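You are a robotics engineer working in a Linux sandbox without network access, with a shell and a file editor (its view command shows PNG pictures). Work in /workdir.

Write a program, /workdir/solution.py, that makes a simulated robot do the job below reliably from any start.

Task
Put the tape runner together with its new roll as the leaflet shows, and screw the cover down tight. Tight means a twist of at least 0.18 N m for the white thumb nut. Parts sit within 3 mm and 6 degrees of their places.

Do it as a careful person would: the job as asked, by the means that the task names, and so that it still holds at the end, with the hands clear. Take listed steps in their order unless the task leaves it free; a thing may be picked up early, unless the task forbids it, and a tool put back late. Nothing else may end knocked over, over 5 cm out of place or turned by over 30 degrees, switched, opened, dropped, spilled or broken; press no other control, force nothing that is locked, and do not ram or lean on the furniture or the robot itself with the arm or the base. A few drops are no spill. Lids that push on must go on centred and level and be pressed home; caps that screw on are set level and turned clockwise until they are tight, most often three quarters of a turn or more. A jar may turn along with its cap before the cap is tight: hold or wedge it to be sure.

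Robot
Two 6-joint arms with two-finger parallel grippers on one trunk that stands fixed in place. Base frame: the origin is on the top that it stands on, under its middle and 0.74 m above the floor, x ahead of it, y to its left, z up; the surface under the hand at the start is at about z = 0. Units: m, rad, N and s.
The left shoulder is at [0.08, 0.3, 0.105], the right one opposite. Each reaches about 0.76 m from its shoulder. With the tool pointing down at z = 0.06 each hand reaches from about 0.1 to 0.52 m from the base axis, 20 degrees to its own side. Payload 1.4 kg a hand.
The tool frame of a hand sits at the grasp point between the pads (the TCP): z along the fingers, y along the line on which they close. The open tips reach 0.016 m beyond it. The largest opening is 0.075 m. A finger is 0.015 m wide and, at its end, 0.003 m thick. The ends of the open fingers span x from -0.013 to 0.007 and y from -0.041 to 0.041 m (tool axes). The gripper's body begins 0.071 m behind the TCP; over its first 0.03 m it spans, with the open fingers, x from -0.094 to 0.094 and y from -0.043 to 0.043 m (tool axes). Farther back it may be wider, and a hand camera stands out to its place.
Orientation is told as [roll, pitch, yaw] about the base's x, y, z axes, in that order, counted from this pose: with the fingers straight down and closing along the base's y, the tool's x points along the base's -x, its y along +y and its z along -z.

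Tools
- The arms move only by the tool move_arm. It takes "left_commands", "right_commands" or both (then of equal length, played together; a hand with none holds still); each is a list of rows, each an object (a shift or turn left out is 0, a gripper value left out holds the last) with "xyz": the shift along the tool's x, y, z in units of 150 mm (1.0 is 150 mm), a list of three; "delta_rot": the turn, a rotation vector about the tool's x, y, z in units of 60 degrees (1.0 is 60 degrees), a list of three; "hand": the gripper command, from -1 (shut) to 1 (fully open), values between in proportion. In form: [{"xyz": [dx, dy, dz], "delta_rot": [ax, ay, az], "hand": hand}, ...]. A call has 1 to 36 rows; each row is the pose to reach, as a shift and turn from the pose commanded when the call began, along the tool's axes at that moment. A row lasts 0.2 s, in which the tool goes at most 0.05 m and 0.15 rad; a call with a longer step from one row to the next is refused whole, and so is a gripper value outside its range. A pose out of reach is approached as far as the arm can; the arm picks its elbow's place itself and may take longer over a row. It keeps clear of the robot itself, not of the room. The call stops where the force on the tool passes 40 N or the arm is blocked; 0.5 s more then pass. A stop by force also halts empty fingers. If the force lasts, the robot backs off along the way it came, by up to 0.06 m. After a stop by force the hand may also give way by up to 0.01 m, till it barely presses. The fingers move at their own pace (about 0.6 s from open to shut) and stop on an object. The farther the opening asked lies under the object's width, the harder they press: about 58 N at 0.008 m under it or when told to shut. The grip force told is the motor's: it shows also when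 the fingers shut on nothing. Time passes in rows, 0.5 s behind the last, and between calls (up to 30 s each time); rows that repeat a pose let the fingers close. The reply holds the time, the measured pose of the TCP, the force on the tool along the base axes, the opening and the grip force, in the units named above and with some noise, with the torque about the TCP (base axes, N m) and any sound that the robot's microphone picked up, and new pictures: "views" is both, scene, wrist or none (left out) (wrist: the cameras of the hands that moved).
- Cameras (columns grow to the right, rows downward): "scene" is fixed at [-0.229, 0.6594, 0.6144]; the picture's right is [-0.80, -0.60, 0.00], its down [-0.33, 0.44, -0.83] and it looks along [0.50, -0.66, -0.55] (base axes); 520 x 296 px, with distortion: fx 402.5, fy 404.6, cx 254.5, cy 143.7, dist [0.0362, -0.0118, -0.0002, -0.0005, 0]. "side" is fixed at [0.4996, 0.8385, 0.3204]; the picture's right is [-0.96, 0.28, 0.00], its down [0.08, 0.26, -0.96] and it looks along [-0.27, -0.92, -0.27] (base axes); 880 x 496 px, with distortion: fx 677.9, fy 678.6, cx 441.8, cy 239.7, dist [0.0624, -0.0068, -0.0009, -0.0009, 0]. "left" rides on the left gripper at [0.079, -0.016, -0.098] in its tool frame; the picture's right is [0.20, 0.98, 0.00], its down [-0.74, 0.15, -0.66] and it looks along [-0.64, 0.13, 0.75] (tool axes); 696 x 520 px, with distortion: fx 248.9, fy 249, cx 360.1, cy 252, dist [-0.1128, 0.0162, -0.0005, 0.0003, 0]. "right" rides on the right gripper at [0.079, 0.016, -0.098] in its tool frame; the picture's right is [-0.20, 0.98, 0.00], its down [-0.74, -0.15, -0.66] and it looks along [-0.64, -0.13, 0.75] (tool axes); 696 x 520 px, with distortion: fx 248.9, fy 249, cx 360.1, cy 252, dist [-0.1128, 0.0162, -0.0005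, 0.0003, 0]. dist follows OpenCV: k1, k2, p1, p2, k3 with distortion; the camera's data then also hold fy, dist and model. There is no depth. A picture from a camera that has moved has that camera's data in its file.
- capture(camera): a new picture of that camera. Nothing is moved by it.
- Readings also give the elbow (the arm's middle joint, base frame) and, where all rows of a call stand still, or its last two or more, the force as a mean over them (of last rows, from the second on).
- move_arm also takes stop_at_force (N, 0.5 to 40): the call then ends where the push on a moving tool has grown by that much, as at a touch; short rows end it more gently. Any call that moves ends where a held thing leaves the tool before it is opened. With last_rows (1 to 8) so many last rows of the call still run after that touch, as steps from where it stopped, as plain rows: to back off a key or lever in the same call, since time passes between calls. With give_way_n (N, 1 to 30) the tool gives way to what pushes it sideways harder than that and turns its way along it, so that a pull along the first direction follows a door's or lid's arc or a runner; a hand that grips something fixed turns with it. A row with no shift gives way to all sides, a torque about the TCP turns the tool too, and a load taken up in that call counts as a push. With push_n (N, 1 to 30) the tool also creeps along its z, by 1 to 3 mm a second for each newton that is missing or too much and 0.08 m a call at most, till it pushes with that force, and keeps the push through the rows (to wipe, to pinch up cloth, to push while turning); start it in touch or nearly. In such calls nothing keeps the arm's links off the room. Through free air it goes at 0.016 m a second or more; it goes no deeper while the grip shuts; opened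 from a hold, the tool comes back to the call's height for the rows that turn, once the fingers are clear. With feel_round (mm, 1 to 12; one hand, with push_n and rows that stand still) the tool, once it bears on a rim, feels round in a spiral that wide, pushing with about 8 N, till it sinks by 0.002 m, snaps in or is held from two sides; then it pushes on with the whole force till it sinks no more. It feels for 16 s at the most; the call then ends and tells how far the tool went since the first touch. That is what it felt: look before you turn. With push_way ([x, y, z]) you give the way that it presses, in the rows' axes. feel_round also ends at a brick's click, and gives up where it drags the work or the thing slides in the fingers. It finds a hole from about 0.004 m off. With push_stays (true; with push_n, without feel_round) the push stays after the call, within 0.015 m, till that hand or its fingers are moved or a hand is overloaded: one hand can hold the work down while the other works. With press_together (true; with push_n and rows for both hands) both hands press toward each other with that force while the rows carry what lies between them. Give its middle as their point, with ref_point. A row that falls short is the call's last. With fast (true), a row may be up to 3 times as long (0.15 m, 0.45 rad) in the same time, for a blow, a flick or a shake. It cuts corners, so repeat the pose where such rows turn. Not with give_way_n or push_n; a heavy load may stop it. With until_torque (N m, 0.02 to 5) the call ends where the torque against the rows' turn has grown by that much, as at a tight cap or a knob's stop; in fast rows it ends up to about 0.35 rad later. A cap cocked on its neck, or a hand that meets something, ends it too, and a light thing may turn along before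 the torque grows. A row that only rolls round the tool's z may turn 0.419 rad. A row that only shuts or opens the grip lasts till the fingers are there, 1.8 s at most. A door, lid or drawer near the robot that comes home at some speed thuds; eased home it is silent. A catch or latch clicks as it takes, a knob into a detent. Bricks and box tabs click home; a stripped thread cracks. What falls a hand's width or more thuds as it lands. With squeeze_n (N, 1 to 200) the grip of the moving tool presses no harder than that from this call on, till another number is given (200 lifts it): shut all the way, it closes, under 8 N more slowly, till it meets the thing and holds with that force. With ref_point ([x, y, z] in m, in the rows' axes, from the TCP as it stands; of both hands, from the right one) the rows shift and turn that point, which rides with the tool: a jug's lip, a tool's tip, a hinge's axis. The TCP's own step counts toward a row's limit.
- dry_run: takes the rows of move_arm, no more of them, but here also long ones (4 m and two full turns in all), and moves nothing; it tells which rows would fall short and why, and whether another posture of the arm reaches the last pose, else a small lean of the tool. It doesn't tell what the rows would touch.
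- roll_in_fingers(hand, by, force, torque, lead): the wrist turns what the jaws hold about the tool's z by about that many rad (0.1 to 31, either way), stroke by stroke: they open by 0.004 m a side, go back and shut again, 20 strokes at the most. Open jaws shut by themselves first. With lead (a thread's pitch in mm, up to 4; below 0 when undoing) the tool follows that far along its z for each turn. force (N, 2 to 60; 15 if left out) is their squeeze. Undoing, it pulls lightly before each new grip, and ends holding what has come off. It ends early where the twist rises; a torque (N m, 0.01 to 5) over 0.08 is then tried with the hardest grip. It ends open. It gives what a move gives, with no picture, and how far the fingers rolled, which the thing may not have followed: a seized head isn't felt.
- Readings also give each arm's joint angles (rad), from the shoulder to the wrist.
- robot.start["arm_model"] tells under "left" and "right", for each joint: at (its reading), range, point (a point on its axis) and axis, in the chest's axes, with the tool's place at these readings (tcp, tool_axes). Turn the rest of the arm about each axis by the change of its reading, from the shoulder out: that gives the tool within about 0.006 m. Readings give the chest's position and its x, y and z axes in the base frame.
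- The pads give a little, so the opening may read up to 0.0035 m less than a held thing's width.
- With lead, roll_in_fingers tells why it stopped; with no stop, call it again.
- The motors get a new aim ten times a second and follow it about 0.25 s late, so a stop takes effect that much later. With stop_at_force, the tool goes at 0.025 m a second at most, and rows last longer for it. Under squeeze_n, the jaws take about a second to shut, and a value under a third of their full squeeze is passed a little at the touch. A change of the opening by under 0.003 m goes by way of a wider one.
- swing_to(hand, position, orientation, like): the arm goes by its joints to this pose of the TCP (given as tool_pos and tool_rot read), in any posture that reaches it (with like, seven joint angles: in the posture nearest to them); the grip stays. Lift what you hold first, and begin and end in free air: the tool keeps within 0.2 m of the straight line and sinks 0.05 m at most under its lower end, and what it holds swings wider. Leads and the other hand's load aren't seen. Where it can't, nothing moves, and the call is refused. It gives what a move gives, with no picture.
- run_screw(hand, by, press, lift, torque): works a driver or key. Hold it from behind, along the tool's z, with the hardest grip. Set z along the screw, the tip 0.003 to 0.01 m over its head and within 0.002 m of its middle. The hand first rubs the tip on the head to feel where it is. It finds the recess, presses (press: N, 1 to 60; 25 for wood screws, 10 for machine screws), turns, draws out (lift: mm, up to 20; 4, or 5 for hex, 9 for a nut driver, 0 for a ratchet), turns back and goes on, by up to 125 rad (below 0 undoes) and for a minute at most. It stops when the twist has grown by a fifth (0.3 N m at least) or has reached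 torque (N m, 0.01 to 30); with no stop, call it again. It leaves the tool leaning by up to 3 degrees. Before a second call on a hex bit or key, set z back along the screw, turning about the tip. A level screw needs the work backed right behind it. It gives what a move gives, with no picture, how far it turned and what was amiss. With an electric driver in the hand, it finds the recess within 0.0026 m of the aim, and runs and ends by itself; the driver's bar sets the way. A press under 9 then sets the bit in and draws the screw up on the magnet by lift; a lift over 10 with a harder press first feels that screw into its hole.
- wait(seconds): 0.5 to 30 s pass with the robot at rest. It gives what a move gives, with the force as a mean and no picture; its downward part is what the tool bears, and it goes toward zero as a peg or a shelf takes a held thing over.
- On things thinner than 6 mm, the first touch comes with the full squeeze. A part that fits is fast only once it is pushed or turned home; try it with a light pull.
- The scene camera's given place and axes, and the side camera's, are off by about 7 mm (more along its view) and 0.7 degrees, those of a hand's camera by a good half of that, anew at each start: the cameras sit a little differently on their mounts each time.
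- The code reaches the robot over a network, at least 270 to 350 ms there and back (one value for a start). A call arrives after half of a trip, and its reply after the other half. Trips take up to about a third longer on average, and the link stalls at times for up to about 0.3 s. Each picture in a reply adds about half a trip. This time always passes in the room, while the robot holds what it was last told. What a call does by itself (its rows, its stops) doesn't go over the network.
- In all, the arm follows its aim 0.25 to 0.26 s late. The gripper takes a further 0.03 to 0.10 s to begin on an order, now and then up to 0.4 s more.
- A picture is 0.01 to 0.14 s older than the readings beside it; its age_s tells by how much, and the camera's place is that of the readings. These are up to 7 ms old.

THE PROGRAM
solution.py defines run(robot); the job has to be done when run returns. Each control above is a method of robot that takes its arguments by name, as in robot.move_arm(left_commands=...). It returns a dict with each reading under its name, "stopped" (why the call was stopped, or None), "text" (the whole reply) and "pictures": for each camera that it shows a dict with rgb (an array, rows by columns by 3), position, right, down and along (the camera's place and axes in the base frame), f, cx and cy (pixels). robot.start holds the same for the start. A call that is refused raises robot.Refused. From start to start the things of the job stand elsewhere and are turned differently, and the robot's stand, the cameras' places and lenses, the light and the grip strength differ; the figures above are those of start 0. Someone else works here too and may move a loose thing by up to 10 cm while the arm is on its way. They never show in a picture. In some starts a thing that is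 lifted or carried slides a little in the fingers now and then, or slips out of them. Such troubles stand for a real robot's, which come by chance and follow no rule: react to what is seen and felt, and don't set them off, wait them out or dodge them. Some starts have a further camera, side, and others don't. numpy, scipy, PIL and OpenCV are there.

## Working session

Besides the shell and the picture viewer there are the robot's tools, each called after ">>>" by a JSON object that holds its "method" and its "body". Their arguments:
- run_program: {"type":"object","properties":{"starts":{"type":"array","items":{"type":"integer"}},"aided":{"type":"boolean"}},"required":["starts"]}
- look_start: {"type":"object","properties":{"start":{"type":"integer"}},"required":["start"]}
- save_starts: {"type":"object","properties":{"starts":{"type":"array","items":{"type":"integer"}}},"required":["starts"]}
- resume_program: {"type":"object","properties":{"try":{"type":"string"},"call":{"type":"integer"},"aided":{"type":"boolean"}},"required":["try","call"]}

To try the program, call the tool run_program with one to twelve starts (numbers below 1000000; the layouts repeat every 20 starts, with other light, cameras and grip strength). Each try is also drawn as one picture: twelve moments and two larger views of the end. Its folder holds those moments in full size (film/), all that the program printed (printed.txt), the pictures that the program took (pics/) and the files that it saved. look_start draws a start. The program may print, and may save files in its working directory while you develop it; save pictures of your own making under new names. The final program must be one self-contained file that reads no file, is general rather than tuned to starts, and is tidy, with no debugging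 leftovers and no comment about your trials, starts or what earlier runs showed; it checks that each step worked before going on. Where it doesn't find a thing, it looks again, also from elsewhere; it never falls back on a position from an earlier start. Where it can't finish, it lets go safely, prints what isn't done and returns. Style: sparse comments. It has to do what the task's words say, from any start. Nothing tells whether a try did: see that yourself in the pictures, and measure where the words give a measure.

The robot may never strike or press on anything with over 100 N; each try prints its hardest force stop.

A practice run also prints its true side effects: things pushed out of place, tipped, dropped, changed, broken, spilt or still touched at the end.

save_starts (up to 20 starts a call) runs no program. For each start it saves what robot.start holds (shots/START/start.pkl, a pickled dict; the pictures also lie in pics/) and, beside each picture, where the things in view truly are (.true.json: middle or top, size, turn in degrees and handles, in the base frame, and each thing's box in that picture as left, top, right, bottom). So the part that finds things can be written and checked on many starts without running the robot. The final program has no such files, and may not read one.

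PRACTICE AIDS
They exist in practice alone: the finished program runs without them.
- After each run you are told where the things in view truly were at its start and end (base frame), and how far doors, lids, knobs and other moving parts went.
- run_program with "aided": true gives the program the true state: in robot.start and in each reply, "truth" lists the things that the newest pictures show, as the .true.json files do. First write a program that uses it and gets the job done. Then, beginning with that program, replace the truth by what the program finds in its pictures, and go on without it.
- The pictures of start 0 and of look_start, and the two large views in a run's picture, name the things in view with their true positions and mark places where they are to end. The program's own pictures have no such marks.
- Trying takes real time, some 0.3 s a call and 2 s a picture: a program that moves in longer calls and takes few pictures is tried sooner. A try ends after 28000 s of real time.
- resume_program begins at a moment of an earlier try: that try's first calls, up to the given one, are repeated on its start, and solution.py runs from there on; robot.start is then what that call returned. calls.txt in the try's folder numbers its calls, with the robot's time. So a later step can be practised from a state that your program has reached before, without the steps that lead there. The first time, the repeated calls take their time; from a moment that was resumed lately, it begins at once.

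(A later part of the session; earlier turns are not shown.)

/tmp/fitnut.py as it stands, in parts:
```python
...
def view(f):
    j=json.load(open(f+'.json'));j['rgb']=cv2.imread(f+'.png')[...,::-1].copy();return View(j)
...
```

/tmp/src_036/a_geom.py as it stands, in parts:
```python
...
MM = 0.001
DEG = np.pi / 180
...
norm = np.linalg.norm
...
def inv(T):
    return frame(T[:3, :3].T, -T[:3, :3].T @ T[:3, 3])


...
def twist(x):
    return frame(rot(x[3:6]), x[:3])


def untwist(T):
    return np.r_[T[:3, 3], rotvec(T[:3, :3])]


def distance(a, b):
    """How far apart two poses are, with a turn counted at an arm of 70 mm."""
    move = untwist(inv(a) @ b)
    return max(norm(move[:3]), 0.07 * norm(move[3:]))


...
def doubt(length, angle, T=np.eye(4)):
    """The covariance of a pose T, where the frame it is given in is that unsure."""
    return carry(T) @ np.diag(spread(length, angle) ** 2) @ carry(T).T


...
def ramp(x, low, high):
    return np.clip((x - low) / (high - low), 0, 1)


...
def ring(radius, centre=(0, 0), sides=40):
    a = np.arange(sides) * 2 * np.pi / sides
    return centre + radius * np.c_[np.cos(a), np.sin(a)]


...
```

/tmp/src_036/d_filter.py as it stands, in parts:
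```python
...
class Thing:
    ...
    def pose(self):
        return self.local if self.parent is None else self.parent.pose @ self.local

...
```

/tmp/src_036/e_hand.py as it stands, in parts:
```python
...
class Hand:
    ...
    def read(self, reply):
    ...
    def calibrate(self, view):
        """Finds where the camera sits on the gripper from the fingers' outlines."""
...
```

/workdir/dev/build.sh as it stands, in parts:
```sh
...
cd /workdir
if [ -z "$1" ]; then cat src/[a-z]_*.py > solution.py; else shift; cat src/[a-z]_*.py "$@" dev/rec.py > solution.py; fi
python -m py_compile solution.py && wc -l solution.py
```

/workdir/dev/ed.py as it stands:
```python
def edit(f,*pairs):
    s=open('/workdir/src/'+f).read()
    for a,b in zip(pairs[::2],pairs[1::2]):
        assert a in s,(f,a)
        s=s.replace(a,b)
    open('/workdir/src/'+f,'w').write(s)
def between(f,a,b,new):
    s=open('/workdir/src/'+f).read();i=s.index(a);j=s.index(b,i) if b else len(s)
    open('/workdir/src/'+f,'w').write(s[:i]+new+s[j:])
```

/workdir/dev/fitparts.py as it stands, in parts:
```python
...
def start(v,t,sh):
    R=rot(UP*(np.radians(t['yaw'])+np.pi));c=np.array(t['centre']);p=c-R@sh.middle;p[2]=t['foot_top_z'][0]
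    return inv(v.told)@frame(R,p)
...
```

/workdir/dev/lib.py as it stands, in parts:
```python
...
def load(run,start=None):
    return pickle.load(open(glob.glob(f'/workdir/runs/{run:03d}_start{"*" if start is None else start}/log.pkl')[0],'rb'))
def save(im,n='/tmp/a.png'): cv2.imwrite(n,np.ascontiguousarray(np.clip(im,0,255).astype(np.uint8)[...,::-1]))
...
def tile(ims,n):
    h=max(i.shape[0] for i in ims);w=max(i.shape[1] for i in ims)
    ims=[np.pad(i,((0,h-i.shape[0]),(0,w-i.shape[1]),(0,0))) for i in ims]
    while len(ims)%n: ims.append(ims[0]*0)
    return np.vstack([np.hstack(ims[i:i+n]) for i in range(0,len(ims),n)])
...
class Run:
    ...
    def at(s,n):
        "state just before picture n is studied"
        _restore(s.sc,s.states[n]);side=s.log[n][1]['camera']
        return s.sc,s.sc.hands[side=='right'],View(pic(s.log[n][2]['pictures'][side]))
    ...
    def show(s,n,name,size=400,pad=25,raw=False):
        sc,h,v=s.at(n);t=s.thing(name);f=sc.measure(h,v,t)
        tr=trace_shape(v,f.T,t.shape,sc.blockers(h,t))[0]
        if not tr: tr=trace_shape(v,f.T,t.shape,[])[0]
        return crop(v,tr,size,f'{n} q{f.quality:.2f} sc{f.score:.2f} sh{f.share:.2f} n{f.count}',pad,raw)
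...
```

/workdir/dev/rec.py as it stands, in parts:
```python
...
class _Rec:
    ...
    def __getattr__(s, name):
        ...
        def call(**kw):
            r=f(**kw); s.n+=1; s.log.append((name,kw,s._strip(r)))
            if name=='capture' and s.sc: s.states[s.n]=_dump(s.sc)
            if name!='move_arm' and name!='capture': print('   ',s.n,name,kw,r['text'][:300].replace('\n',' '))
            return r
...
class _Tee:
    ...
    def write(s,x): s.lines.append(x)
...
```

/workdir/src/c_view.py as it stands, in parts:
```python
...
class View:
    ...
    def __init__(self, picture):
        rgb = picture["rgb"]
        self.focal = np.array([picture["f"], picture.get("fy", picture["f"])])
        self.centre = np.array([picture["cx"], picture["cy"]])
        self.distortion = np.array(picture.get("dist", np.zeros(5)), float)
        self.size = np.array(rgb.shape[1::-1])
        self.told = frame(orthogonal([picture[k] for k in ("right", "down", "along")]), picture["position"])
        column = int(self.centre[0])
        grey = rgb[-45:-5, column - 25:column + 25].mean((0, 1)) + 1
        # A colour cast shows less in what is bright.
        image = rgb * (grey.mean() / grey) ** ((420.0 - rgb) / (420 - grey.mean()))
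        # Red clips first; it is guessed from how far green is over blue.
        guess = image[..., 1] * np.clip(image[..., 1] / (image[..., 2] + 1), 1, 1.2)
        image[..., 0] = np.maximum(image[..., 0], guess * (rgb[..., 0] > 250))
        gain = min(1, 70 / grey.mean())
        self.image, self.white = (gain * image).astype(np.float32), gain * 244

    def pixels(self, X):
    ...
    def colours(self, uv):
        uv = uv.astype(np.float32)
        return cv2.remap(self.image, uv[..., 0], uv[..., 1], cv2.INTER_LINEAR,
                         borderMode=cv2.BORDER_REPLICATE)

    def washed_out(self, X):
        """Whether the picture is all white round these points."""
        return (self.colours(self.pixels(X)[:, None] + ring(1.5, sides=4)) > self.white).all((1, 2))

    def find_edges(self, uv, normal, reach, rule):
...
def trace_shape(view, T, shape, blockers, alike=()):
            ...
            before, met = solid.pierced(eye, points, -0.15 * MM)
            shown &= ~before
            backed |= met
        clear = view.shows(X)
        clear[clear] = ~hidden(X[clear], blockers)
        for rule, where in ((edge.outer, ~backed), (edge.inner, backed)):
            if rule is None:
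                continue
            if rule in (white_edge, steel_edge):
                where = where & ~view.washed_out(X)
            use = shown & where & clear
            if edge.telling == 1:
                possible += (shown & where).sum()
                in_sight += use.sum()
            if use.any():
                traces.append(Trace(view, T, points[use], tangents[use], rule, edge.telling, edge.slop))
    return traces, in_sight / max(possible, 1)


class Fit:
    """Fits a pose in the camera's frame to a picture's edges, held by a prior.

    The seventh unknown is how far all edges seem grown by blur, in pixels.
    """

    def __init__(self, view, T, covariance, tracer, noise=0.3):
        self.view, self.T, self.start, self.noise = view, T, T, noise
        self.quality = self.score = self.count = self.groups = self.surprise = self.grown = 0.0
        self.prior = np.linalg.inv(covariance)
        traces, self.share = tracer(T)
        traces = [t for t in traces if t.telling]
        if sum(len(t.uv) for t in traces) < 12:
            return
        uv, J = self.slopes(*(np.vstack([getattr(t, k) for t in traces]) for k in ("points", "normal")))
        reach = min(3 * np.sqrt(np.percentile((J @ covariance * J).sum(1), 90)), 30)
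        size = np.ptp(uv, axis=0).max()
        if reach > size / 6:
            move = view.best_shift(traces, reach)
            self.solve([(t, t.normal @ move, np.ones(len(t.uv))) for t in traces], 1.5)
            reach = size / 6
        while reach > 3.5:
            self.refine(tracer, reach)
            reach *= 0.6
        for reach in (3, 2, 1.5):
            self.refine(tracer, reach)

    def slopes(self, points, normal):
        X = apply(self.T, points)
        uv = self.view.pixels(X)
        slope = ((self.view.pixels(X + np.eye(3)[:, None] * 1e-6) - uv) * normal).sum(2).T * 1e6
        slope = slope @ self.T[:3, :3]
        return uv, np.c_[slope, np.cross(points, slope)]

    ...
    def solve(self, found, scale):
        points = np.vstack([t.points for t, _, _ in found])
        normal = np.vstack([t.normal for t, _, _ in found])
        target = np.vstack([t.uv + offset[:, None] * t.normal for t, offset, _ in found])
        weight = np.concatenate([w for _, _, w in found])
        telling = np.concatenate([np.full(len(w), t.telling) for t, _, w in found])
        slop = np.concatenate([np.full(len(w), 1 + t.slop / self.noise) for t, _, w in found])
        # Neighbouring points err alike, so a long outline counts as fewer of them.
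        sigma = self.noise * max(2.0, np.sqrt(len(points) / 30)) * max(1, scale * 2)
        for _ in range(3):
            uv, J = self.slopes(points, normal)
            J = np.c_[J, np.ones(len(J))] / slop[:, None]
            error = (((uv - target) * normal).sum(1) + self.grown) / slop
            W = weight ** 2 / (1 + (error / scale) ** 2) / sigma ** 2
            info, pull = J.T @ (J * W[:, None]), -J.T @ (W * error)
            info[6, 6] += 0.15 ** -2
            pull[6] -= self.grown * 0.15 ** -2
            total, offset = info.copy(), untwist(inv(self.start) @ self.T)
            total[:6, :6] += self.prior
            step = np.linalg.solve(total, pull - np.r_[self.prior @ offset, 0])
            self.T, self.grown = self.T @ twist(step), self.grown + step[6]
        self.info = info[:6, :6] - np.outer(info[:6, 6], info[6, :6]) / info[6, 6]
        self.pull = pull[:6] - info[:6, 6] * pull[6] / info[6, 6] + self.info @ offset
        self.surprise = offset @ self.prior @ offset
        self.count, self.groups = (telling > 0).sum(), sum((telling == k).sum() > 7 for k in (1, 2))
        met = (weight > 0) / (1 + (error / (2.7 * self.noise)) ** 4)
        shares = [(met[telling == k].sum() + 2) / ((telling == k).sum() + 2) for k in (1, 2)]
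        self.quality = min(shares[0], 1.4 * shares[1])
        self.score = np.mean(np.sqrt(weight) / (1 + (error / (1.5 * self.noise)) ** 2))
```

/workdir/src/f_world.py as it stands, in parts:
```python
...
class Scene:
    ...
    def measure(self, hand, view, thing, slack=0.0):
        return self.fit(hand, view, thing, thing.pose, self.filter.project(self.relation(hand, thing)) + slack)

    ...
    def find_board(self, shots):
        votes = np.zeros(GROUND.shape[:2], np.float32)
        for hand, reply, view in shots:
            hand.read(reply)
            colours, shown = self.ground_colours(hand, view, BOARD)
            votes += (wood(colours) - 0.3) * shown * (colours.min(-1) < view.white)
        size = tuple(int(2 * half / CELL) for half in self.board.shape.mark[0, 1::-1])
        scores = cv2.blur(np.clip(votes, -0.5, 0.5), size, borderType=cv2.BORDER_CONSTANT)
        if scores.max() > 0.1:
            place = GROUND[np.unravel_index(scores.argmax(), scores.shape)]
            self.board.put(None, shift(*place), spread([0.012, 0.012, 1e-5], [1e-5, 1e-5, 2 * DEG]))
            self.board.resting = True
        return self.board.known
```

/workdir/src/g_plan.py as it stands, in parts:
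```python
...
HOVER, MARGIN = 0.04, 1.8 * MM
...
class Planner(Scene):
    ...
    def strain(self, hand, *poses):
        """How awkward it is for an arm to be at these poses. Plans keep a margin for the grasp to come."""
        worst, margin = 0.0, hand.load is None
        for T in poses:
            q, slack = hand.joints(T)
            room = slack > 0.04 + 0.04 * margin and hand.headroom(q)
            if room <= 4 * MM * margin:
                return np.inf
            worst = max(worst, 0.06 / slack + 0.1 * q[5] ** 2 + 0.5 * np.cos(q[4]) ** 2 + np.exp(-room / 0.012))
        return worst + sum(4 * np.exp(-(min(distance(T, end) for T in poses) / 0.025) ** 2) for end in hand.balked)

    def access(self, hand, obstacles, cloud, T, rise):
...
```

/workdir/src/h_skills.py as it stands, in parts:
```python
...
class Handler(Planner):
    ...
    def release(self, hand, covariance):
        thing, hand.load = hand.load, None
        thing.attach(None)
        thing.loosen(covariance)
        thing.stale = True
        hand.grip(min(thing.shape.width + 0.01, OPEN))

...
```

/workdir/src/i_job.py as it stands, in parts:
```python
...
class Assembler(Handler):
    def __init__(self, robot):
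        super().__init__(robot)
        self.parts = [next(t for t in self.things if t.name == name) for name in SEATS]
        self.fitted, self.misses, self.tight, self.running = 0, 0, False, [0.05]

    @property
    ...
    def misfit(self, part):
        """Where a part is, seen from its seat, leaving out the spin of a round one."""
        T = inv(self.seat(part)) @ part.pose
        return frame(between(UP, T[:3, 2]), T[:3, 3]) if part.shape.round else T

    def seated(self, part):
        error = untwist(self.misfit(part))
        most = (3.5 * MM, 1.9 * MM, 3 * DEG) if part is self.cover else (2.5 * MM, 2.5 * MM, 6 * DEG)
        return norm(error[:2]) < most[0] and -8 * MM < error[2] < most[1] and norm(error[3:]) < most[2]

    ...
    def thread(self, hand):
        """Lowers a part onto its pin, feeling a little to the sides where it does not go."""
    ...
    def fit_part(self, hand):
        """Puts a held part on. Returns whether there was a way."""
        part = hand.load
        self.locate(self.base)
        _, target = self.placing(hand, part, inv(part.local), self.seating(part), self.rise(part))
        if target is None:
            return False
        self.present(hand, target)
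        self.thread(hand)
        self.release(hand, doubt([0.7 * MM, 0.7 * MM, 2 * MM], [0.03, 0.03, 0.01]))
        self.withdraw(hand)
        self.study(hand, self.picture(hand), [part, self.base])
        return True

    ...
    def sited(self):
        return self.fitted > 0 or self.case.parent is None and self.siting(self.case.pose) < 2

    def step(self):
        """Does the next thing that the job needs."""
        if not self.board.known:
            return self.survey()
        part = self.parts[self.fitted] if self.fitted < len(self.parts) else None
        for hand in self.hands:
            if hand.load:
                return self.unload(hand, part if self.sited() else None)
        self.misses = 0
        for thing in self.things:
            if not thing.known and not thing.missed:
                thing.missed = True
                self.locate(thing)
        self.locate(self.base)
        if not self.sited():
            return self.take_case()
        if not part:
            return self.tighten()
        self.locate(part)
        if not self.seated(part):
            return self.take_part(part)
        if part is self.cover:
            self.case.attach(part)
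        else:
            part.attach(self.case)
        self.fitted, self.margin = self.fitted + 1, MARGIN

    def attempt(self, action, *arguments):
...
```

```bash
cd /workdir; grep -n "tape roll" runs/041_start217/trace.txt | grep "see\|detect" | head -70 | cut -c1-190; python3 - <<'E'
import pickle,glob
for f in sorted(glob.glob('/workdir/shots/10[0-1]?/start.pkl')):
    import json
    T={}
    for p in glob.glob(f.replace('start.pkl','pics/*.true.json')):
        d=json.load(open(p));d=d if isinstance(d,list) else d.get('things',d)
        for t in d:
            if 'board' in t['name']: T=t
    print(f[-14:-10],T.get('centre'),end='; ')
E
```

```text
20:   16 detect tape roll [316. 307.   8.] tilt0.0r
184:   117 see tape roll False q0.49 sc0.11 sh0.00 su0 d[0. 0. 0.] [0. 0. 0.] tilt0.0r 
186:   119 see tape roll True q0.66 sc0.34 sh1.00 su2 d[-1.1  1.  -0.7] [-0.1 -0.2 -0.1] tilt0.0r 
189:   121 see tape roll False q0.48 sc0.12 sh0.00 su0 d[0. 0. 0.] [0. 0. 0.] tilt0.0r 
191:   123 see tape roll True q0.67 sc0.37 sh1.00 su1 d[-0.8  0.5 -0.6] [-0.  -0.1 -0.1] tilt0.1r 
194:   125 see tape roll True q0.58 sc0.15 sh1.00 su0 d[-0.2  0.1 -0. ] [-0. -0.  0.] tilt0.1r 
197:   127 see tape roll False q0.45 sc0.13 sh1.00 su0 d[0. 0. 0.] [0. 0. 0.] tilt0.1r 
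209:   135 see tape roll True q0.61 sc0.40 sh1.00 su1 d[ 0.4  0.1 -0.6] [ 0.  -0.   0.1] tilt0.1r 
214:   137 see tape roll True q0.61 sc0.16 sh1.00 su0 d[ 0.1  0.4 -0.1] [-0. -0.  0.] tilt0.1r 
217:   139 see tape roll False q0.61 sc0.14 sh0.00 su0 d[0. 0. 0.] [0. 0. 0.] tilt0.1r 
229:   147 see tape roll True q0.66 sc0.40 sh1.00 su1 d[-0.1  0.3 -0.5] [ 0.  -0.1 -0. ] tilt0.1r 
234:   149 see tape roll False q0.57 sc0.15 sh0.00 su1 d[0. 0. 0.] [0. 0. 0.] tilt0.1r 
236:   151 see tape roll True q0.69 sc0.34 sh1.00 su1 d[-0.9  0.4 -0.2] [-0.  -0.1 -0.1] tilt0.1r 
239:   153 see tape roll False q0.40 sc0.13 sh1.00 su1 d[0. 0. 0.] [0. 0. 0.] tilt0.1r 
241:   155 see tape roll True q0.63 sc0.41 sh1.00 su1 d[-0.2  0.4 -0.5] [-0.  -0.1 -0. ] tilt0.1r 
244:   157 see tape roll True q0.73 sc0.20 sh1.00 su1 d[-0.5  0.1  0.1] [-0.  -0.   0.1] tilt0.1r 
247:   159 see tape roll False q0.23 sc0.17 sh1.00 su5 d[0. 0. 0.] [0. 0. 0.] tilt0.1r 
263:   176 detect tape roll [313. 305.   8.] tilt0.0r
266:   179 see tape roll True q0.61 sc0.43 sh1.00 su1 d[ 0.4 -0.5 -0.9] [ 0.1 -0.1  0. ] tilt0.0r 
267:   179 detect tape roll [312. 304.   8.] tilt0.1r
276:   185 see tape roll False q0.63 sc0.17 sh0.00 su2 d[0. 0. 0.] [0. 0. 0.] tilt0.1r 
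278:   187 see tape roll True q0.68 sc0.40 sh1.00 su1 d[-1.7 -0.4 -0.4] [ 0.1 -0.2 -0.2] tilt0.1r 
281:   189 see tape roll False q0.66 sc0.18 sh0.00 su3 d[0. 0. 0.] [0. 0. 0.] tilt0.1r 
283:   191 see tape roll True q0.62 sc0.42 sh1.00 su1 d[-1.1 -0.3 -0.6] [ 0.1 -0.2 -0.2] tilt0.1r 
286:   193 see tape roll True q0.72 sc0.34 sh1.00 su1 d[ 0.2 -0.7  0.1] [ 0. -0.  0.] tilt0.1r 
289:   195 see tape roll True q0.78 sc0.44 sh1.00 su0 d[ 0.1  0.  -0.4] [ 0. -0.  0.] tilt0.1r 
291:   197 see tape roll True q0.79 sc0.46 sh1.00 su4 d[-0.   0.3 -0.8] [ 0.1  0.  -0. ] tilt0.0r 
299:   200 see tape roll True q0.72 sc0.42 sh0.74 su1 d[-0.2 -0.1 -0.5] [ 0.3 -0.3 -0.2] tilt0.2 misfit [ 1.6  1.3 49.1] [ 0.2 -0.2  0. ]
303:   202 see tape roll True q0.70 sc0.41 sh0.75 su0 d[ 0.1 -0.1 -0.2] [ 0.2 -0.1 -0. ] tilt0.3 misfit [-0.  -0.1 42. ] [ 0.1 -0.3  0. ]
306:   204 see tape roll True q0.60 sc0.39 sh0.76 su0 d[ 0.1 -0.  -0.1] [ 0.1 -0.1  0. ] tilt0.4 misfit [ 0.1  0.5 32. ] [-0.  -0.3  0. ]
310:   206 see tape roll True q0.69 sc0.48 sh0.78 su0 d[-0. -0. -0.] [ 0.  -0.1  0. ] tilt0.3 misfit [-0.   1.4 24.7] [-0.   0.1  0. ]
313:   208 see tape roll True q0.66 sc0.48 sh0.77 su0 d[ 0. -0. -0.] [ 0. -0.  0.] tilt0.3 misfit [-0.1  1.2 24.1] [-0.  0.  0.]
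316:   210 see tape roll True q0.70 sc0.49 sh0.78 su0 d[ 0. -0. -0.] [0. 0. 0.] tilt0.3 misfit [-0.   0.7 23.7] [-0.   0.1  0. ]
319:   212 see tape roll True q0.59 sc0.45 sh0.78 su0 d[ 0. -0. -0.] [ 0. -0.  0.] tilt0.5 misfit [ 0.6  1.2 20.9] [ 0.5 -0.4  0. ]
322:   214 see tape roll True q0.66 sc0.49 sh0.79 su0 d[ 0. -0. -0.] [ 0.  0. -0.] tilt0.2 misfit [-0.4  0.1 22.6] [ 0.3 -0.2  0. ]
326:   216 see tape roll True q0.76 sc0.51 sh0.78 su0 d[ 0. -0. -0.] [ 0.   0.1 -0. ] tilt0.5 misfit [-0.7 -0.7 13.3] [-0.1  0.3  0. ]
332:   220 see tape roll True q0.78 sc0.54 sh1.00 su2 d[ 0.7 -0.4 -2. ] [ 0.5  0.8 -0. ] tilt1.4 misfit [-0.8 -1.   3.7] [-1.   0.7  0. ]
342:   226 see tape roll True q0.66 sc0.52 sh1.00 su1 d[ 0.2 -0.1 -0.5] [0.1 0.1 0. ] tilt1.6 misfit [-0.8 -1.1  4.1] [-1.2  0.7  0. ]
345:   228 see tape roll True q0.80 sc0.53 sh1.00 su1 d[-0.   0.1  0.3] [-0. -0. -0.] tilt1.5 misfit [-0.8 -1.1  3.9] [-1.1  0.7  0. ]
347:   230 see tape roll True q0.85 sc0.52 sh1.00 su3 d[-0.1 -0.   0.5] [-0.1 -0.1 -0. ] tilt1.4 misfit [-0.7 -1.   3.6] [-1.   0.7  0. ]
356:   234 see tape roll True q0.76 sc0.38 sh0.73 su1 d[ 0.2 -0.2  0.6] [0.2 0.3 0.6] tilt0.8 misfit [-0.4 -0.8 47.2] [-0.5 -0.   0. ]
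360:   236 see tape roll True q0.83 sc0.42 sh0.73 su0 d[-0.1 -0.   0.1] [0.1 0.  0.4] tilt0.5 misfit [-0.4  0.3 42.2] [-0.3 -0.1  0. ]
363:   238 see tape roll True q0.74 sc0.40 sh0.75 su0 d[-0.1 -0.   0.1] [ 0.1 -0.1  0.3] tilt0.6 misfit [-1.   0.2 31.1] [-0.3 -0.2  0. ]
367:   240 see tape roll True q0.77 sc0.43 sh0.75 su0 d[-0.1 -0.   0. ] [ 0.1 -0.1  0.2] tilt0.7 misfit [ 1.   0.8 25.2] [ 0.1 -0.6  0. ]
370:   242 see tape roll True q0.83 sc0.46 sh0.75 su0 d[-0.1 -0.   0. ] [ 0.  -0.1  0.2] tilt0.3 misfit [ 1.4  0.3 23.3] [ 0.  -0.2  0. ]
373:   244 see tape roll True q0.83 sc0.45 sh0.75 su0 d[-0. -0.  0.] [ 0.  -0.1  0.1] tilt0.4 misfit [ 1.1  0.1 23. ] [ 0.  -0.3  0. ]
376:   246 see tape roll True q0.86 sc0.46 sh0.75 su0 d[-0. -0.  0.] [ 0.  -0.   0.1] tilt0.7 misfit [ 1.2  0.  21.8] [ 0.4 -0.7  0. ]
379:   248 see tape roll True q0.77 sc0.42 sh0.76 su0 d[-0. -0.  0.] [ 0.  -0.   0.1] tilt0.5 misfit [ 0.5  0.1 22.3] [-0.2 -0.2  0. ]
383:   250 see tape roll True q0.70 sc0.42 sh0.76 su0 d[-0.  0.  0.] [ 0.  -0.1  0.1] tilt0.5 misfit [-0.3 -0.7 14.4] [-0.3  0.1  0. ]
389:   254 see tape roll True q0.77 sc0.54 sh1.00 su2 d[-0.3 -0.  -2.4] [0.4 0.8 0.1] tilt1.3 misfit [-0.5 -1.   4.1] [-1.   0.4  0. ]
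399:   260 see tape roll True q0.46 sc0.45 sh1.00 su3 d[ 0.2  0.3 -0.3] [ 0.  0. -0.] tilt1.3 misfit [-0.6 -0.9  4.2] [-1.1  0.3  0. ]
402:   262 see tape roll True q0.80 sc0.52 sh1.00 su1 d[-0.1  0.2  0.4] [-0.2  0.   0.1] tilt1.2 misfit [-0.6 -0.7  3.9] [-1.   0.4  0. ]
404:   264 see tape roll True q0.89 sc0.54 sh1.00 su4 d[-0.1  0.1  0.6] [-0.2 -0.  -0.1] tilt1.1 misfit [-0.6 -0.6  3.5] [-0.8  0.5  0. ]
412:   267 see tape roll True q0.78 sc0.40 sh0.79 su1 d[ 0.2 -0.2  0.5] [ 0.2 -0.2 -0.3] tilt0.5 misfit [ 0.8 -1.6 46.7] [-0.2 -0.2  0. ]
416:   269 see tape roll True q0.79 sc0.41 sh0.79 su0 d[-0.1 -0.   0.1] [ 0.1 -0.1  0.1] tilt0.5 misfit [ 0.7 -0.7 42.3] [-0.1 -0.3  0. ]
419:   271 see tape roll True q0.80 sc0.41 sh0.79 su0 d[-0.1 -0.   0.1] [ 0.1 -0.1  0.1] tilt0.6 misfit [ 0.7 -0.7 42.3] [-0.1 -0.4  0. ]
422:   273 see tape roll True q0.71 sc0.38 sh0.79 su0 d[-0. -0.  0.] [ 0.  -0.1  0. ] tilt0.6 misfit [ 0.5 -0.6 32.7] [-0.1 -0.5  0. ]
426:   275 see tape roll True q0.69 sc0.41 sh0.80 su0 d[-0. -0.  0.] [ 0.  -0.2  0.1] tilt0.4 misfit [ 0.3 -0.1 24.1] [-0.2 -0.2  0. ]
429:   277 see tape roll True q0.63 sc0.43 sh0.80 su1 d[0.9 0.  0. ] [-0.   5.8  0. ] tilt5.1 misfit [ 0.9  0.4 20.1] [-2.8  4.1  0. ]
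432:   279 see tape roll True q0.71 sc0.47 sh0.80 su0 d[-0.   0.   0.1] [-0.   0.3 -0. ] tilt1.3 misfit [-2.2 -0.9 21.3] [-0.6  1.1  0. ]
436:   281 see tape roll True q0.68 sc0.46 sh0.80 su0 d[-0.   0.   0.1] [-0.   0.1  0. ] tilt0.7 misfit [-1.3  0.  21.6] [-0.1  0.7  0. ]
439:   283 see tape roll True q0.67 sc0.45 sh0.80 su0 d[0. 0. 0.] [0.  0.1 0. ] tilt0.6 misfit [-1.1  0.5 22.1] [-0.1  0.5  0. ]
442:   285 see tape roll True q0.66 sc0.43 sh0.80 su0 d[0. 0. 0.] [0. 0. 0.] tilt0.4 misfit [-1.   0.5 22.4] [0.1 0.5 0. ]
445:   287 see tape roll True q0.70 sc0.46 sh0.80 su0 d[-0. -0.  0.] [0. 0. 0.] tilt0.2 misfit [-0.4  0.1 14.9] [0.2 0.3 0. ]
451:   291 see tape roll True q0.75 sc0.49 sh1.00 su1 d[ 0.7 -1.4 -3.4] [-0.1  1.1  0. ] tilt1.1 misfit [-1.  -1.2  4.9] [-0.5  0.9  0. ]
457:   293 see tape roll True q0.66 sc0.47 sh1.00 su4 d[-0.6 -0.1  0.3] [0.3 0.1 0. ] tilt1.2 misfit [-0.5 -0.9  4.5] [-0.8  0.8  0. ]
460:   295 see tape roll True q0.84 sc0.54 sh1.00 su1 d[-0.2 -0.   0.4] [ 0.  -0.1  0. ] tilt1.2 misfit [-0.4 -0.9  4.2] [-0.8  0.7  0. ]
462:   297 see tape roll True q0.91 sc0.54 sh1.00 su3 d[-0.1 -0.   0.5] [-0.1 -0.   0. ] tilt1.1 misfit [-0.3 -0.8  3.9] [-0.7  0.7  0. ]
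470:   300 see tape roll True q0.73 sc0.37 sh0.77 su3 d[ 0.4 -0.2  0.7] [ 0.2  0.1 -0.1] tilt0.7 misfit [-0.6 -1.4 45.6] [-0.4  0.3  0. ]
474:   302 see tape roll True q0.79 sc0.40 sh0.77 su1 d[-0.2 -0.   0.2] [ 0.1 -0.2  0. ] tilt0.5 misfit [ 0.7  0.3 42.3] [-0.1 -0.3  0. ]
1000 [0.32, 0.04, 0.004]; 1001 [0.37, 0.09, 0.004]; 1002 [0.362, 0.036, 0.004]; 1003 [0.363, 0.214, 0.004]; 1004 [0.372, 0.13, 0.004]; 1005 [0.321, 0.019, 0.004]; 1006 [0.375, 0.0, 0.004]; 1007 [0.37, 0.014, 0.004]; 1008 [0.37, -0.01, 0.004]; 1009 [0.363, 0.088, 0.004]; 1010 [0.37, 0.09, 0.004]; 1011 [0.37, 0.14, 0.004]; 1012 [0.37, -0.01, 0.004]; 1013 [0.32, -0.06, 0.004]; 1014 [0.37, -0.01, 0.004]; 1015 [0.322, 0.024, 0.004]; 1016 [0.37, 0.04, 0.004]; 1017 [0.312, -0.042, 0.004]; 1018 [0.37, -0.01, 0.004]; 1019 [0.37, 0.14, 0.004]; 
```

```bash
cd /workdir; export OMP_NUM_THREADS=1; cat > /tmp/t.py <<'E'
exec(open('/workdir/dev/lib.py').read())
R=Run(41,217)
ims=[]
for n in (117,125,127,195,220,230):
    ims+=[R.show(n,'tape',330,12,True),R.show(n,'tape',330,12)]
save(tile(ims,4))
E
python /tmp/t.py
```

```text
(no output)
```

View /tmp/a.png

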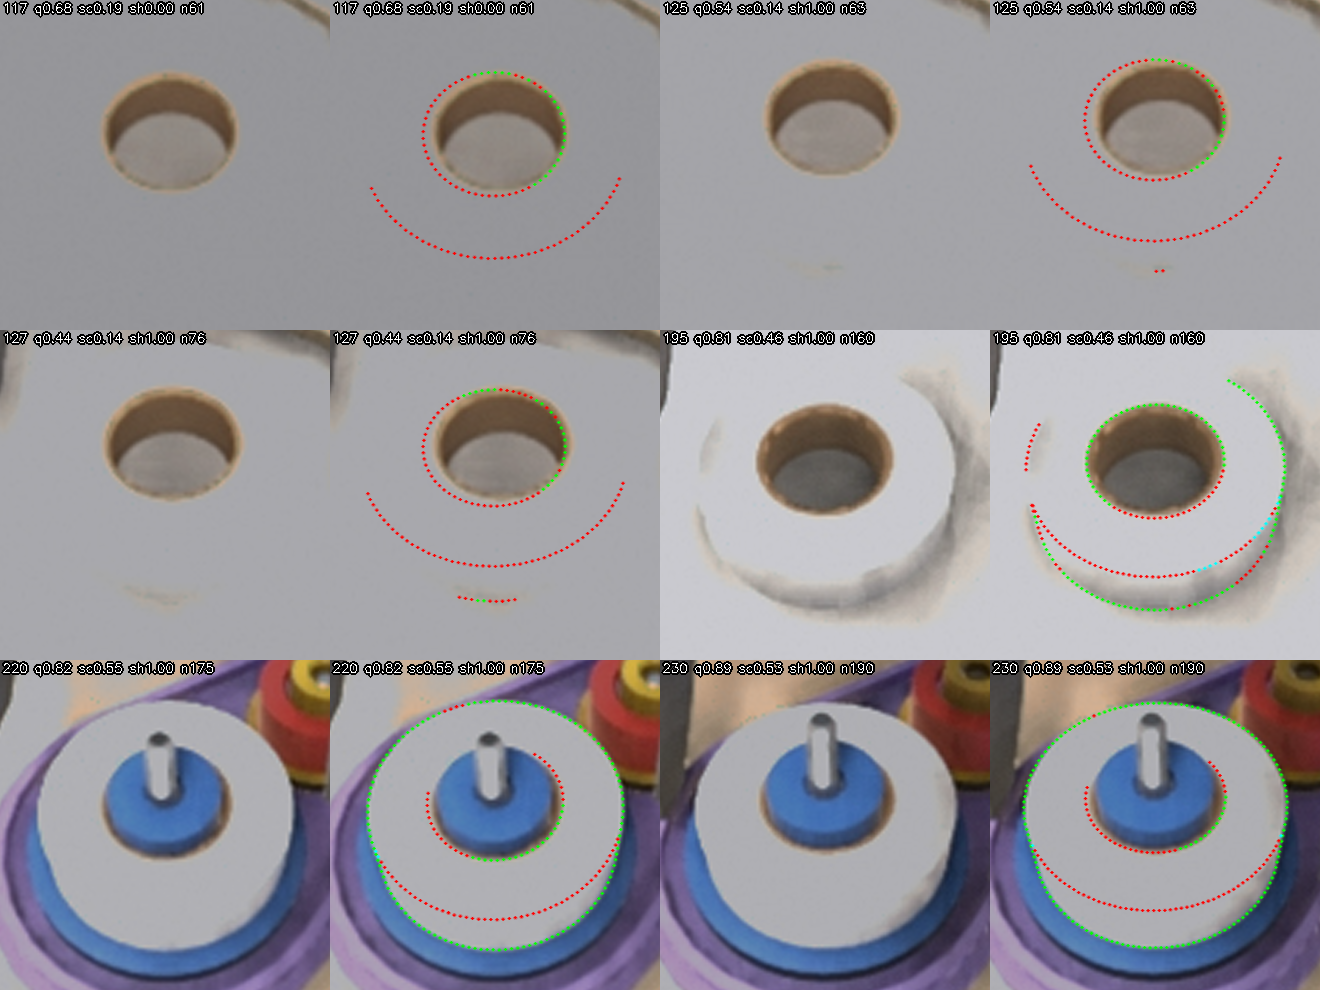

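```bash
cd /workdir; export OMP_NUM_THREADS=1; python - <<'E'
exec(open('dev/ed.py').read())
edit('c_view.py','''    def washed_out(self, X):
        """Whether the picture is all white round these points."""
        return (self.colours(self.pixels(X)[:, None] + ring(1.5, sides=4)) > self.white).all((1, 2))
''','''    def glare(self, uv):
        """How nearly the picture is clipped to white at these places, from 0 to 1."""
        return ramp(self.colours(uv).min(-1) / self.gain, 232, 248)
''','''        gain = min(1, 70 / grey.mean())
        self.image, self.white = (gain * image).astype(np.float32), gain * 244
''','''        self.gain = min(1, 70 / grey.mean())
        self.image = (self.gain * image).astype(np.float32)
''','''            if rule in (white_edge, steel_edge):
                where = where & ~view.washed_out(X)
            use = shown & where & clear
            if edge.telling == 1:
                possible += (shown & where).sum()
                in_sight += use.sum()
''','''            use = shown & where & clear
            if edge.telling == 1:
                possible += (shown & where).sum()
                in_sight += use.sum()
            if rule in (white_edge, steel_edge, any_edge):
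                use &= view.glare(view.pixels(X)[:, None] + ring(1.5, sides=4)).min(1) < 0.75
''','''    The seventh unknown is how far all edges seem grown by blur, in pixels.
    """
''','''    Two more unknowns are how far outlines seem grown by blur, and how far clipped white spreads, in pixels.
    """

    GROWTH, GROWTH_DOUBT = np.array([0, 0.5]), np.array([0.15, 0.4])
''','''        self.quality = self.score = self.count = self.groups = self.surprise = self.grown = 0.0
        self.prior = np.linalg.inv(covariance)
''','''        self.quality = self.score = self.count = self.groups = self.surprise = 0.0
        self.prior, self.grown = np.linalg.inv(covariance), self.GROWTH
''')
between('c_view.py','''        for _ in range(3):
            uv, J = self.slopes(points, normal)''','''        self.surprise = offset''','''        glare = self.view.glare(np.stack([target - 2 * normal, target + 2 * normal], 1))
        growth = np.c_[np.ones(len(points)), (glare[:, 0] - glare[:, 1]) * (scale < 1.5)]
        for _ in range(3):
            uv, J = self.slopes(points, normal)
            J = np.c_[J, growth] / slop[:, None]
            error = (((uv - target) * normal).sum(1) + growth @ self.grown) / slop
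            W = weight ** 2 / (1 + (error / scale) ** 2) / sigma ** 2
            info, pull = J.T @ (J * W[:, None]), -J.T @ (W * error)
            info[6:, 6:] += np.diag(self.GROWTH_DOUBT ** -2)
            pull[6:] -= (self.grown - self.GROWTH) * self.GROWTH_DOUBT ** -2
            total, offset = info.copy(), untwist(inv(self.start) @ self.T)
            total[:6, :6] += self.prior
            step = np.linalg.solve(total, pull - np.r_[self.prior @ offset, 0, 0])
            self.T, self.grown = self.T @ twist(step), self.grown + step[6:]
        traded = info[:6, 6:] @ np.linalg.inv(info[6:, 6:])
        self.info = info[:6, :6] - traded @ info[6:, :6]
        self.pull = pull[:6] - traded @ pull[6:] + self.info @ offset
''')
edit('f_world.py','''(colours.min(-1) < view.white)''','''(colours.min(-1) < 230 * view.gain)''')
E
cat > dev/t_bloom.py <<'E'
# refit seated / lying things with a loose prior; print bloom and height against the seat
exec(open('/workdir/dev/lib.py').read())
import sys
np.set_printoptions(precision=2,suppress=True,linewidth=200)
for arg in sys.argv[1:]:
    R=Run(*map(int,arg.split(':')));print(arg)
    for h in R.sc.hands:
        v=h.lens;print('  ',h.side,'gain %.2f'%v.gain,'q %.2f'%h.calibrate(v),untwist(inv(inv(h.reading)@v.told)@h.mount)*[1e3,1e3,1e3,57,57,57])
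    rows={}
    for n in [k for k in R.states if not isinstance(k,tuple)][5:130]:
        sc,h,v=R.at(n)
        for t in sc.parts:
            if not t.known or h.side!='left' or norm(t.middle-h.pose[:3,3])>.06: continue
            out=[]
            for g,s in (((0,0),(.15,.001)),((0,.5),(.15,.4))):
                Fit.GROWTH,Fit.GROWTH_DOUBT=np.array(g,float),np.array(s)
                f=sc.measure(h,v,t,doubt(3*MM,0.0))
                if f.count<30 or f.share<.6: break
                out+=[f.quality,norm(f.T[:3,3])*1000,f.grown[0],f.grown[1]]
            else: rows.setdefault(t.name,[]).append(out)
    for k,r in rows.items():
        r=np.array(r);print('  ',k,len(r),'q %.2f->%.2f'%tuple(r[:,[0,4]].mean(0)),'range change %.2f'%(r[:,5]-r[:,1]).mean(),'grown',r[:,[2,6]].mean(0),'bloom',np.percentile(r[:,7],[10,50,90]))
E
python dev/t_bloom.py 41:217 27:94 & python dev/t_bloom.py 33:42 41:216 > /tmp/o2; wait; cat /tmp/o2
```

```text
41:217
   left gain 0.60 q 0.88 [ -5.27  -1.02 -11.21   0.13   0.27  -0.04]
   right gain 1.00 q 0.99 [-2.7   0.31  6.44 -0.29 -0.09 -0.25]
   small wheel 12 q 0.98->0.97 range change -0.15 grown [0.03 0.03] bloom [0.35 0.47 0.5 ]
   large wheel 23 q 0.94->0.94 range change -0.22 grown [0.   0.01] bloom [0.12 0.5  0.5 ]
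   spool 7 q 0.89->0.89 range change -0.35 grown [0.   0.01] bloom [0.32 0.5  0.5 ]
   tape roll 65 q 0.77->0.91 range change 0.42 grown [-0.1  -0.05] bloom [0.41 0.59 0.9 ]
27:94
   left gain 0.82 q 0.91 [ 0.91  2.9  -4.6   0.14  0.25  0.13]
   right gain 1.00 q 0.96 [ 4.09 -0.03  1.93 -0.25  0.1  -0.19]
   small wheel 11 q 0.94->0.94 range change 0.00 grown [0.02 0.02] bloom [0.5 0.5 0.5]
   large wheel 8 q 0.88->0.88 range change -0.01 grown [0.02 0.02] bloom [0.5 0.5 0.5]
   spool 8 q 0.96->0.96 range change 0.00 grown [0.01 0.01] bloom [0.5 0.5 0.5]
   tape roll 13 q 0.95->0.94 range change 0.63 grown [-0.09 -0.04] bloom [0.33 0.41 0.47]
33:42
   left gain 0.99 q 0.92 [ 2.43 -1.49 -3.63 -0.01  0.11  0.19]
   right gain 1.00 q 0.99 [ 0.12 -3.53 -1.05 -0.13 -0.22 -0.21]
   small wheel 16 q 0.97->0.97 range change 0.00 grown [0.02 0.02] bloom [0.5 0.5 0.5]
   large wheel 14 q 0.88->0.88 range change -0.00 grown [0.03 0.03] bloom [0.5  0.5  0.53]
   spool 7 q 0.92->0.92 range change 0.00 grown [0.01 0.01] bloom [0.5 0.5 0.5]
   tape roll 18 q 0.92->0.92 range change 0.15 grown [-0.04 -0.03] bloom [0.43 0.5  0.5 ]
   guide roller 8 q 0.94->0.94 range change 0.00 grown [0.02 0.02] bloom [0.5 0.5 0.5]
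   thumb nut 1 q 0.84->0.84 range change 0.99 grown [-0.03  0.02] bloom [0.17 0.17 0.17]
41:216
   left gain 1.00 q 0.95 [-1.67 -1.11  4.55  0.14  0.29 -0.19]
   right gain 1.00 q 0.89 [ 2.63 -0.23 -0.34  0.19  0.1  -0.18]
   small wheel 11 q 0.95->0.95 range change 0.00 grown [0.03 0.03] bloom [0.5 0.5 0.5]
   large wheel 9 q 0.97->0.97 range change 0.00 grown [0.01 0.01] bloom [0.5 0.5 0.5]
   spool 10 q 0.95->0.95 range change 0.00 grown [0. 0.] bloom [0.5 0.5 0.5]
   tape roll 11 q 0.98->0.98 range change 0.00 grown [-0.03 -0.03] bloom [0.5 0.5 0.5]
```

```bash
cd /workdir; export OMP_NUM_THREADS=1; python - <<'E'
exec(open('dev/ed.py').read())
edit('g_plan.py','''        """How awkward it is for an arm to be at these poses. Plans keep a margin for the grasp to come."""''',
'''        """How awkward it is for a hand to work at these poses. Plans keep a margin for the grasp to come."""''',
'''        return worst + sum(4 * np.exp(-(min(distance(T, end) for T in poses) / 0.025) ** 2) for end in hand.balked)
''','''        balked = sum(np.exp(-(min(distance(T, end) for T in poses) / 0.025) ** 2) for end in hand.balked)
        dazzled = 1 - hand.lens.gain
        return worst + 4 * balked + 3 * dazzled
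''')
edit('i_job.py','''        self.fitted, self.misses, self.tight, self.running = 0, 0, False, [0.05]
''','''        self.fitted, self.fittings, self.misses, self.tight, self.running = 0, 0, 0, False, [0.05]
''','''        error = untwist(self.misfit(part))
        most = (3.5 * MM, 1.9 * MM, 3 * DEG) if part is self.cover else (2.5 * MM, 2.5 * MM, 6 * DEG)
''','''        """A part that was pushed home again and again may seem a little higher; the cover will tell."""
        error, high = untwist(self.misfit(part)), np.clip(1.5 * self.fittings, 2.5, 5.5) * MM
        most = (3.5 * MM, 1.9 * MM, 3 * DEG) if part is self.cover else (2.5 * MM, high, 6 * DEG)
''','''        self.thread(hand)
        self.release(''','''        self.thread(hand)
        self.fittings += 1
        self.release(''','''        self.fitted, self.margin = self.fitted + 1, MARGIN
''','''        self.fitted, self.fittings, self.margin = self.fitted + 1, 0, MARGIN
''')
s=open('dev/rec.py').read()
s=s.replace("r=f(**kw); s.n+=1;","assert s.n<700,'call cap'\n            r=f(**kw); s.n+=1;")
open('dev/rec.py','w').write(s)
E
cat > dev/x_pins.py <<'E'

# practice harness: the case is taken by one of the other pins, and always moved once
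_plain=run
def run(robot):
    k=1+int(abs(robot.start['left_tool_pos'][0]*1e4+robot.start['right_tool_pos'][1]*1e4))%3
    init=Assembler.__init__;sited=Assembler.sited
    def new(s,r):
        init(s,r);s.case.shape.grips=np.roll(s.case.shape.grips,-k,0);print('first grip',s.case.shape.grips[0]*1000)
    Assembler.__init__=new;Assembler.sited=lambda s:sited(s) and bool(s.case.laid_at or s.fitted)
    _plain(robot)
E
dev/build.sh dev dev/x_pins.py
```

```text
2318 solution.py
```

>>> {"method": "run_program", "body": {"starts": [217,1043,94,1006], "aided": true}}

```text
start 217: the program ran to its end; ended at 857 s after 403 calls; force stops 0; side effects: none; picture: runs/042_start217/film.png
truly, at the start (base frame, m): tape runner case middle [0.214, -0.02, 0.033], turned -37.0 degrees; large drive wheel middle [0.168, 0.149, 0.02], turned -157.0 degrees; small drive wheel middle [0.364, 0.192, 0.021], turned 79.0 degrees; new tape roll middle [0.319, 0.309, 0.008], turned -133.0 degrees; red winding spool middle [0.332, 0.128, 0.016], turned -157.0 degrees; black nose roller middle [0.234, -0.267, 0.018], turned 51.0 degrees; green guide roller middle [0.24, -0.153, 0.018], turned 61.0 degrees; tape runner cover middle [0.387, -0.197, 0.031], turned 103.0 degrees; white thumb nut middle [0.235, -0.211, 0.015], turned 11.0 degrees; leaflet middle [0.582, -0.079, 0.133], turned -89.0 degrees; runner project board middle [0.312, -0.042, 0.004], turned -91.0 degrees
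truly, at the end (base frame, m): tape runner case middle [0.222, 0.015, 0.033], turned 72.0 degrees; large drive wheel middle [0.236, 0.056, 0.026], turned 170.0 degrees; small drive wheel middle [0.219, 0.008, 0.026], turned 34.0 degrees; new tape roll middle [0.236, 0.057, 0.026], turned -150.0 degrees; red winding spool middle [0.219, 0.009, 0.026], turned -160.0 degrees; black nose roller middle [0.196, -0.062, 0.023], turned 138.0 degrees; tape runner cover middle [0.222, 0.015, 0.035], turned 71.0 degrees; white thumb nut middle [0.235, 0.056, 0.051], turned -59.0 degrees; runner project board middle [0.312, -0.042, 0.004], turned -91.0 degrees; yellow gift box middle [0.32, 0.718, 0.035], turned -81.0 degrees; leaflet middle [0.582, -0.079, 0.133], turned -89.0 degrees
first grip [ 0.  0. 19.]
Setback: the right hand was stopped: stopped in row 16 (right hand): the held thing left the tool; the commanded pose is now the measured one.
The thumb nut has slipped out.
The thumb nut takes 0.36 N m more than in running down.
The tape runner is put together and its cover is screwed down tight.
calls 403 pics 116 cpu 101

start 1043: the program ran to its end; ended at 790 s after 386 calls; force stops 0; side effects: none; picture: runs/042_start1043/film.png
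truly, at the start (base frame, m): tape runner case middle [0.217, 0.188, 0.033], turned -1.0 degrees; large drive wheel middle [0.471, 0.277, 0.021], turned -107.0 degrees; small drive wheel middle [0.327, 0.079, 0.021], turned -60.0 degrees; new tape roll middle [0.339, 0.436, 0.016], turned 28.0 degrees; red winding spool middle [0.41, 0.113, 0.016], turned 86.0 degrees; black nose roller middle [0.271, -0.071, 0.018], turned 19.0 degrees; green guide roller middle [0.45, 0.146, 0.018], turned -44.0 degrees; tape runner cover middle [0.373, -0.061, 0.031], turned -86.0 degrees; white thumb nut middle [0.286, -0.193, 0.007], turned 51.0 degrees; runner project board middle [0.363, 0.214, 0.004], turned -90.0 degrees; leaflet middle [0.633, 0.186, 0.133], turned -93.0 degrees
truly, at the end (base frame, m): tape runner case middle [0.266, 0.045, 0.033], turned -82.0 degrees; large drive wheel middle [0.273, 0.001, 0.026], turned -159.0 degrees; small drive wheel middle [0.265, 0.051, 0.026], turned -51.0 degrees; new tape roll middle [0.273, 0.001, 0.026], turned -38.0 degrees; red winding spool middle [0.265, 0.05, 0.026], turned 35.0 degrees; green guide roller middle [0.265, 0.091, 0.023], turned -126.0 degrees; tape runner cover middle [0.266, 0.044, 0.035], turned -82.0 degrees; white thumb nut middle [0.272, 0.002, 0.051], turned 52.0 degrees; runner project board middle [0.363, 0.214, 0.004], turned -90.0 degrees; leaflet middle [0.633, 0.186, 0.133], turned -93.0 degrees
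first grip [125.1   0.   19. ]
Setback: the left hand was stopped: stopped in row 14 (left hand): the held thing left the tool; the commanded pose is now the measured one.
The case has slipped out.
Setback: the left hand was stopped: stopped in row 9 (left hand): the held thing left the tool; the commanded pose is now the measured one.
The case has slipped out.
The thumb nut takes 0.38 N m more than in running down.
The tape runner is put together and its cover is screwed down tight.
calls 386 pics 111 cpu 77

start 94: the program ran to its end; ended at 855 s after 440 calls; force stops 2, the hardest at 53 N; side effects: none; picture: runs/042_start94/film.png
truly, at the start (base frame, m): tape runner case middle [0.238, -0.012, 0.033], turned 63.0 degrees; large drive wheel middle [0.438, 0.15, 0.021], turned -84.0 degrees; small drive wheel middle [0.289, 0.231, 0.021], turned -174.0 degrees; new tape roll middle [0.537, 0.332, 0.008], turned 28.0 degrees; red winding spool middle [0.494, 0.218, 0.016], turned -115.0 degrees; black nose roller middle [0.425, 0.065, 0.018], turned -70.0 degrees; green guide roller middle [0.531, -0.124, 0.007], turned -82.0 degrees; tape runner cover middle [0.445, -0.121, 0.031], turned -90.0 degrees; white thumb nut middle [0.262, -0.205, 0.015], turned -16.0 degrees; runner project board middle [0.37, -0.01, 0.004], turned -90.0 degrees; leaflet middle [0.643, 0.001, 0.133], turned -90.0 degrees
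truly, at the end (base frame, m): tape runner case middle [0.288, -0.023, 0.033], turned -87.0 degrees; large drive wheel middle [0.29, -0.067, 0.026], turned -140.0 degrees; small drive wheel middle [0.288, -0.017, 0.026], turned 129.0 degrees; new tape roll middle [0.29, -0.068, 0.026], turned -14.0 degrees; red winding spool middle [0.288, -0.017, 0.026], turned -111.0 degrees; green guide roller middle [0.29, 0.023, 0.023], turned 82.0 degrees; tape runner cover middle [0.288, -0.023, 0.035], turned -87.0 degrees; white thumb nut middle [0.29, -0.067, 0.051], turned -61.0 degrees; runner project board middle [0.37, -0.01, 0.004], turned -90.0 degrees
first grip [125.1   0.   19. ]
Setback: the right hand was stopped: stopped in row 15 (right hand): the held thing left the tool; the commanded pose is now the measured one.
The case has slipped out.
Setback: the right hand was stopped: stopped in row 10 (right hand): the force on the tool passed its limit at 42 N (the readings are from after the stop); the 
Setback: the right hand was stopped: stopped in row 5 (right hand): the force on the tool passed its limit at 53 N (the readings are from after the stop); the c
The thumb nut takes 0.35 N m more than in running down.
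The tape runner is put together and its cover is screwed down tight.
calls 440 pics 126 cpu 94

start 1006: the program ran to its end; ended at 702 s after 357 calls; force stops 0; side effects: none; picture: runs/042_start1006/film.png
truly, at the start (base frame, m): tape runner case middle [0.205, 0.052, 0.031], turned 8.0 degrees; large drive wheel middle [0.366, 0.253, 0.021], turned -118.0 degrees; small drive wheel middle [0.501, -0.164, 0.021], turned 169.0 degrees; new tape roll middle [0.244, 0.239, 0.016], turned 46.0 degrees; red winding spool middle [0.426, 0.163, 0.016], turned -70.0 degrees; black nose roller middle [0.348, -0.066, 0.018], turned 1.0 degrees; green guide roller middle [0.385, -0.2, 0.018], turned -50.0 degrees; tape runner cover middle [0.315, -0.347, 0.023], turned -8.0 degrees; white thumb nut middle [0.3, -0.113, 0.015], turned -128.0 degrees; runner project board middle [0.375, 0.0, 0.004], turned -90.0 degrees; leaflet middle [0.635, -0.01, 0.133], turned -90.0 degrees
truly, at the end (base frame, m): tape runner case middle [0.271, 0.021, 0.033], turned 39.0 degrees; large drive wheel middle [0.305, 0.048, 0.026], turned -143.0 degrees; small drive wheel middle [0.265, 0.017, 0.026], turned 178.0 degrees; new tape roll middle [0.305, 0.048, 0.026], turned -68.0 degrees; red winding spool middle [0.265, 0.017, 0.026], turned -122.0 degrees; black nose roller middle [0.207, -0.03, 0.023], turned -6.0 degrees; green guide roller middle [0.232, -0.005, 0.023], turned -41.0 degrees; tape runner cover middle [0.271, 0.021, 0.035], turned 39.0 degrees; white thumb nut middle [0.305, 0.048, 0.051], turned -175.0 degrees; runner project board middle [0.375, 0.0, 0.004], turned -90.0 degrees
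first grip [90.1 -5.  19. ]
Setback: the left hand was stopped: stopped in row 16 (left hand): the held thing left the tool; the commanded pose is now the measured one.
The tape roll has slipped out.
The thumb nut takes 0.38 N m more than in running down.
The tape runner is put together and its cover is screwed down tight.
calls 357 pics 97 cpu 65
```

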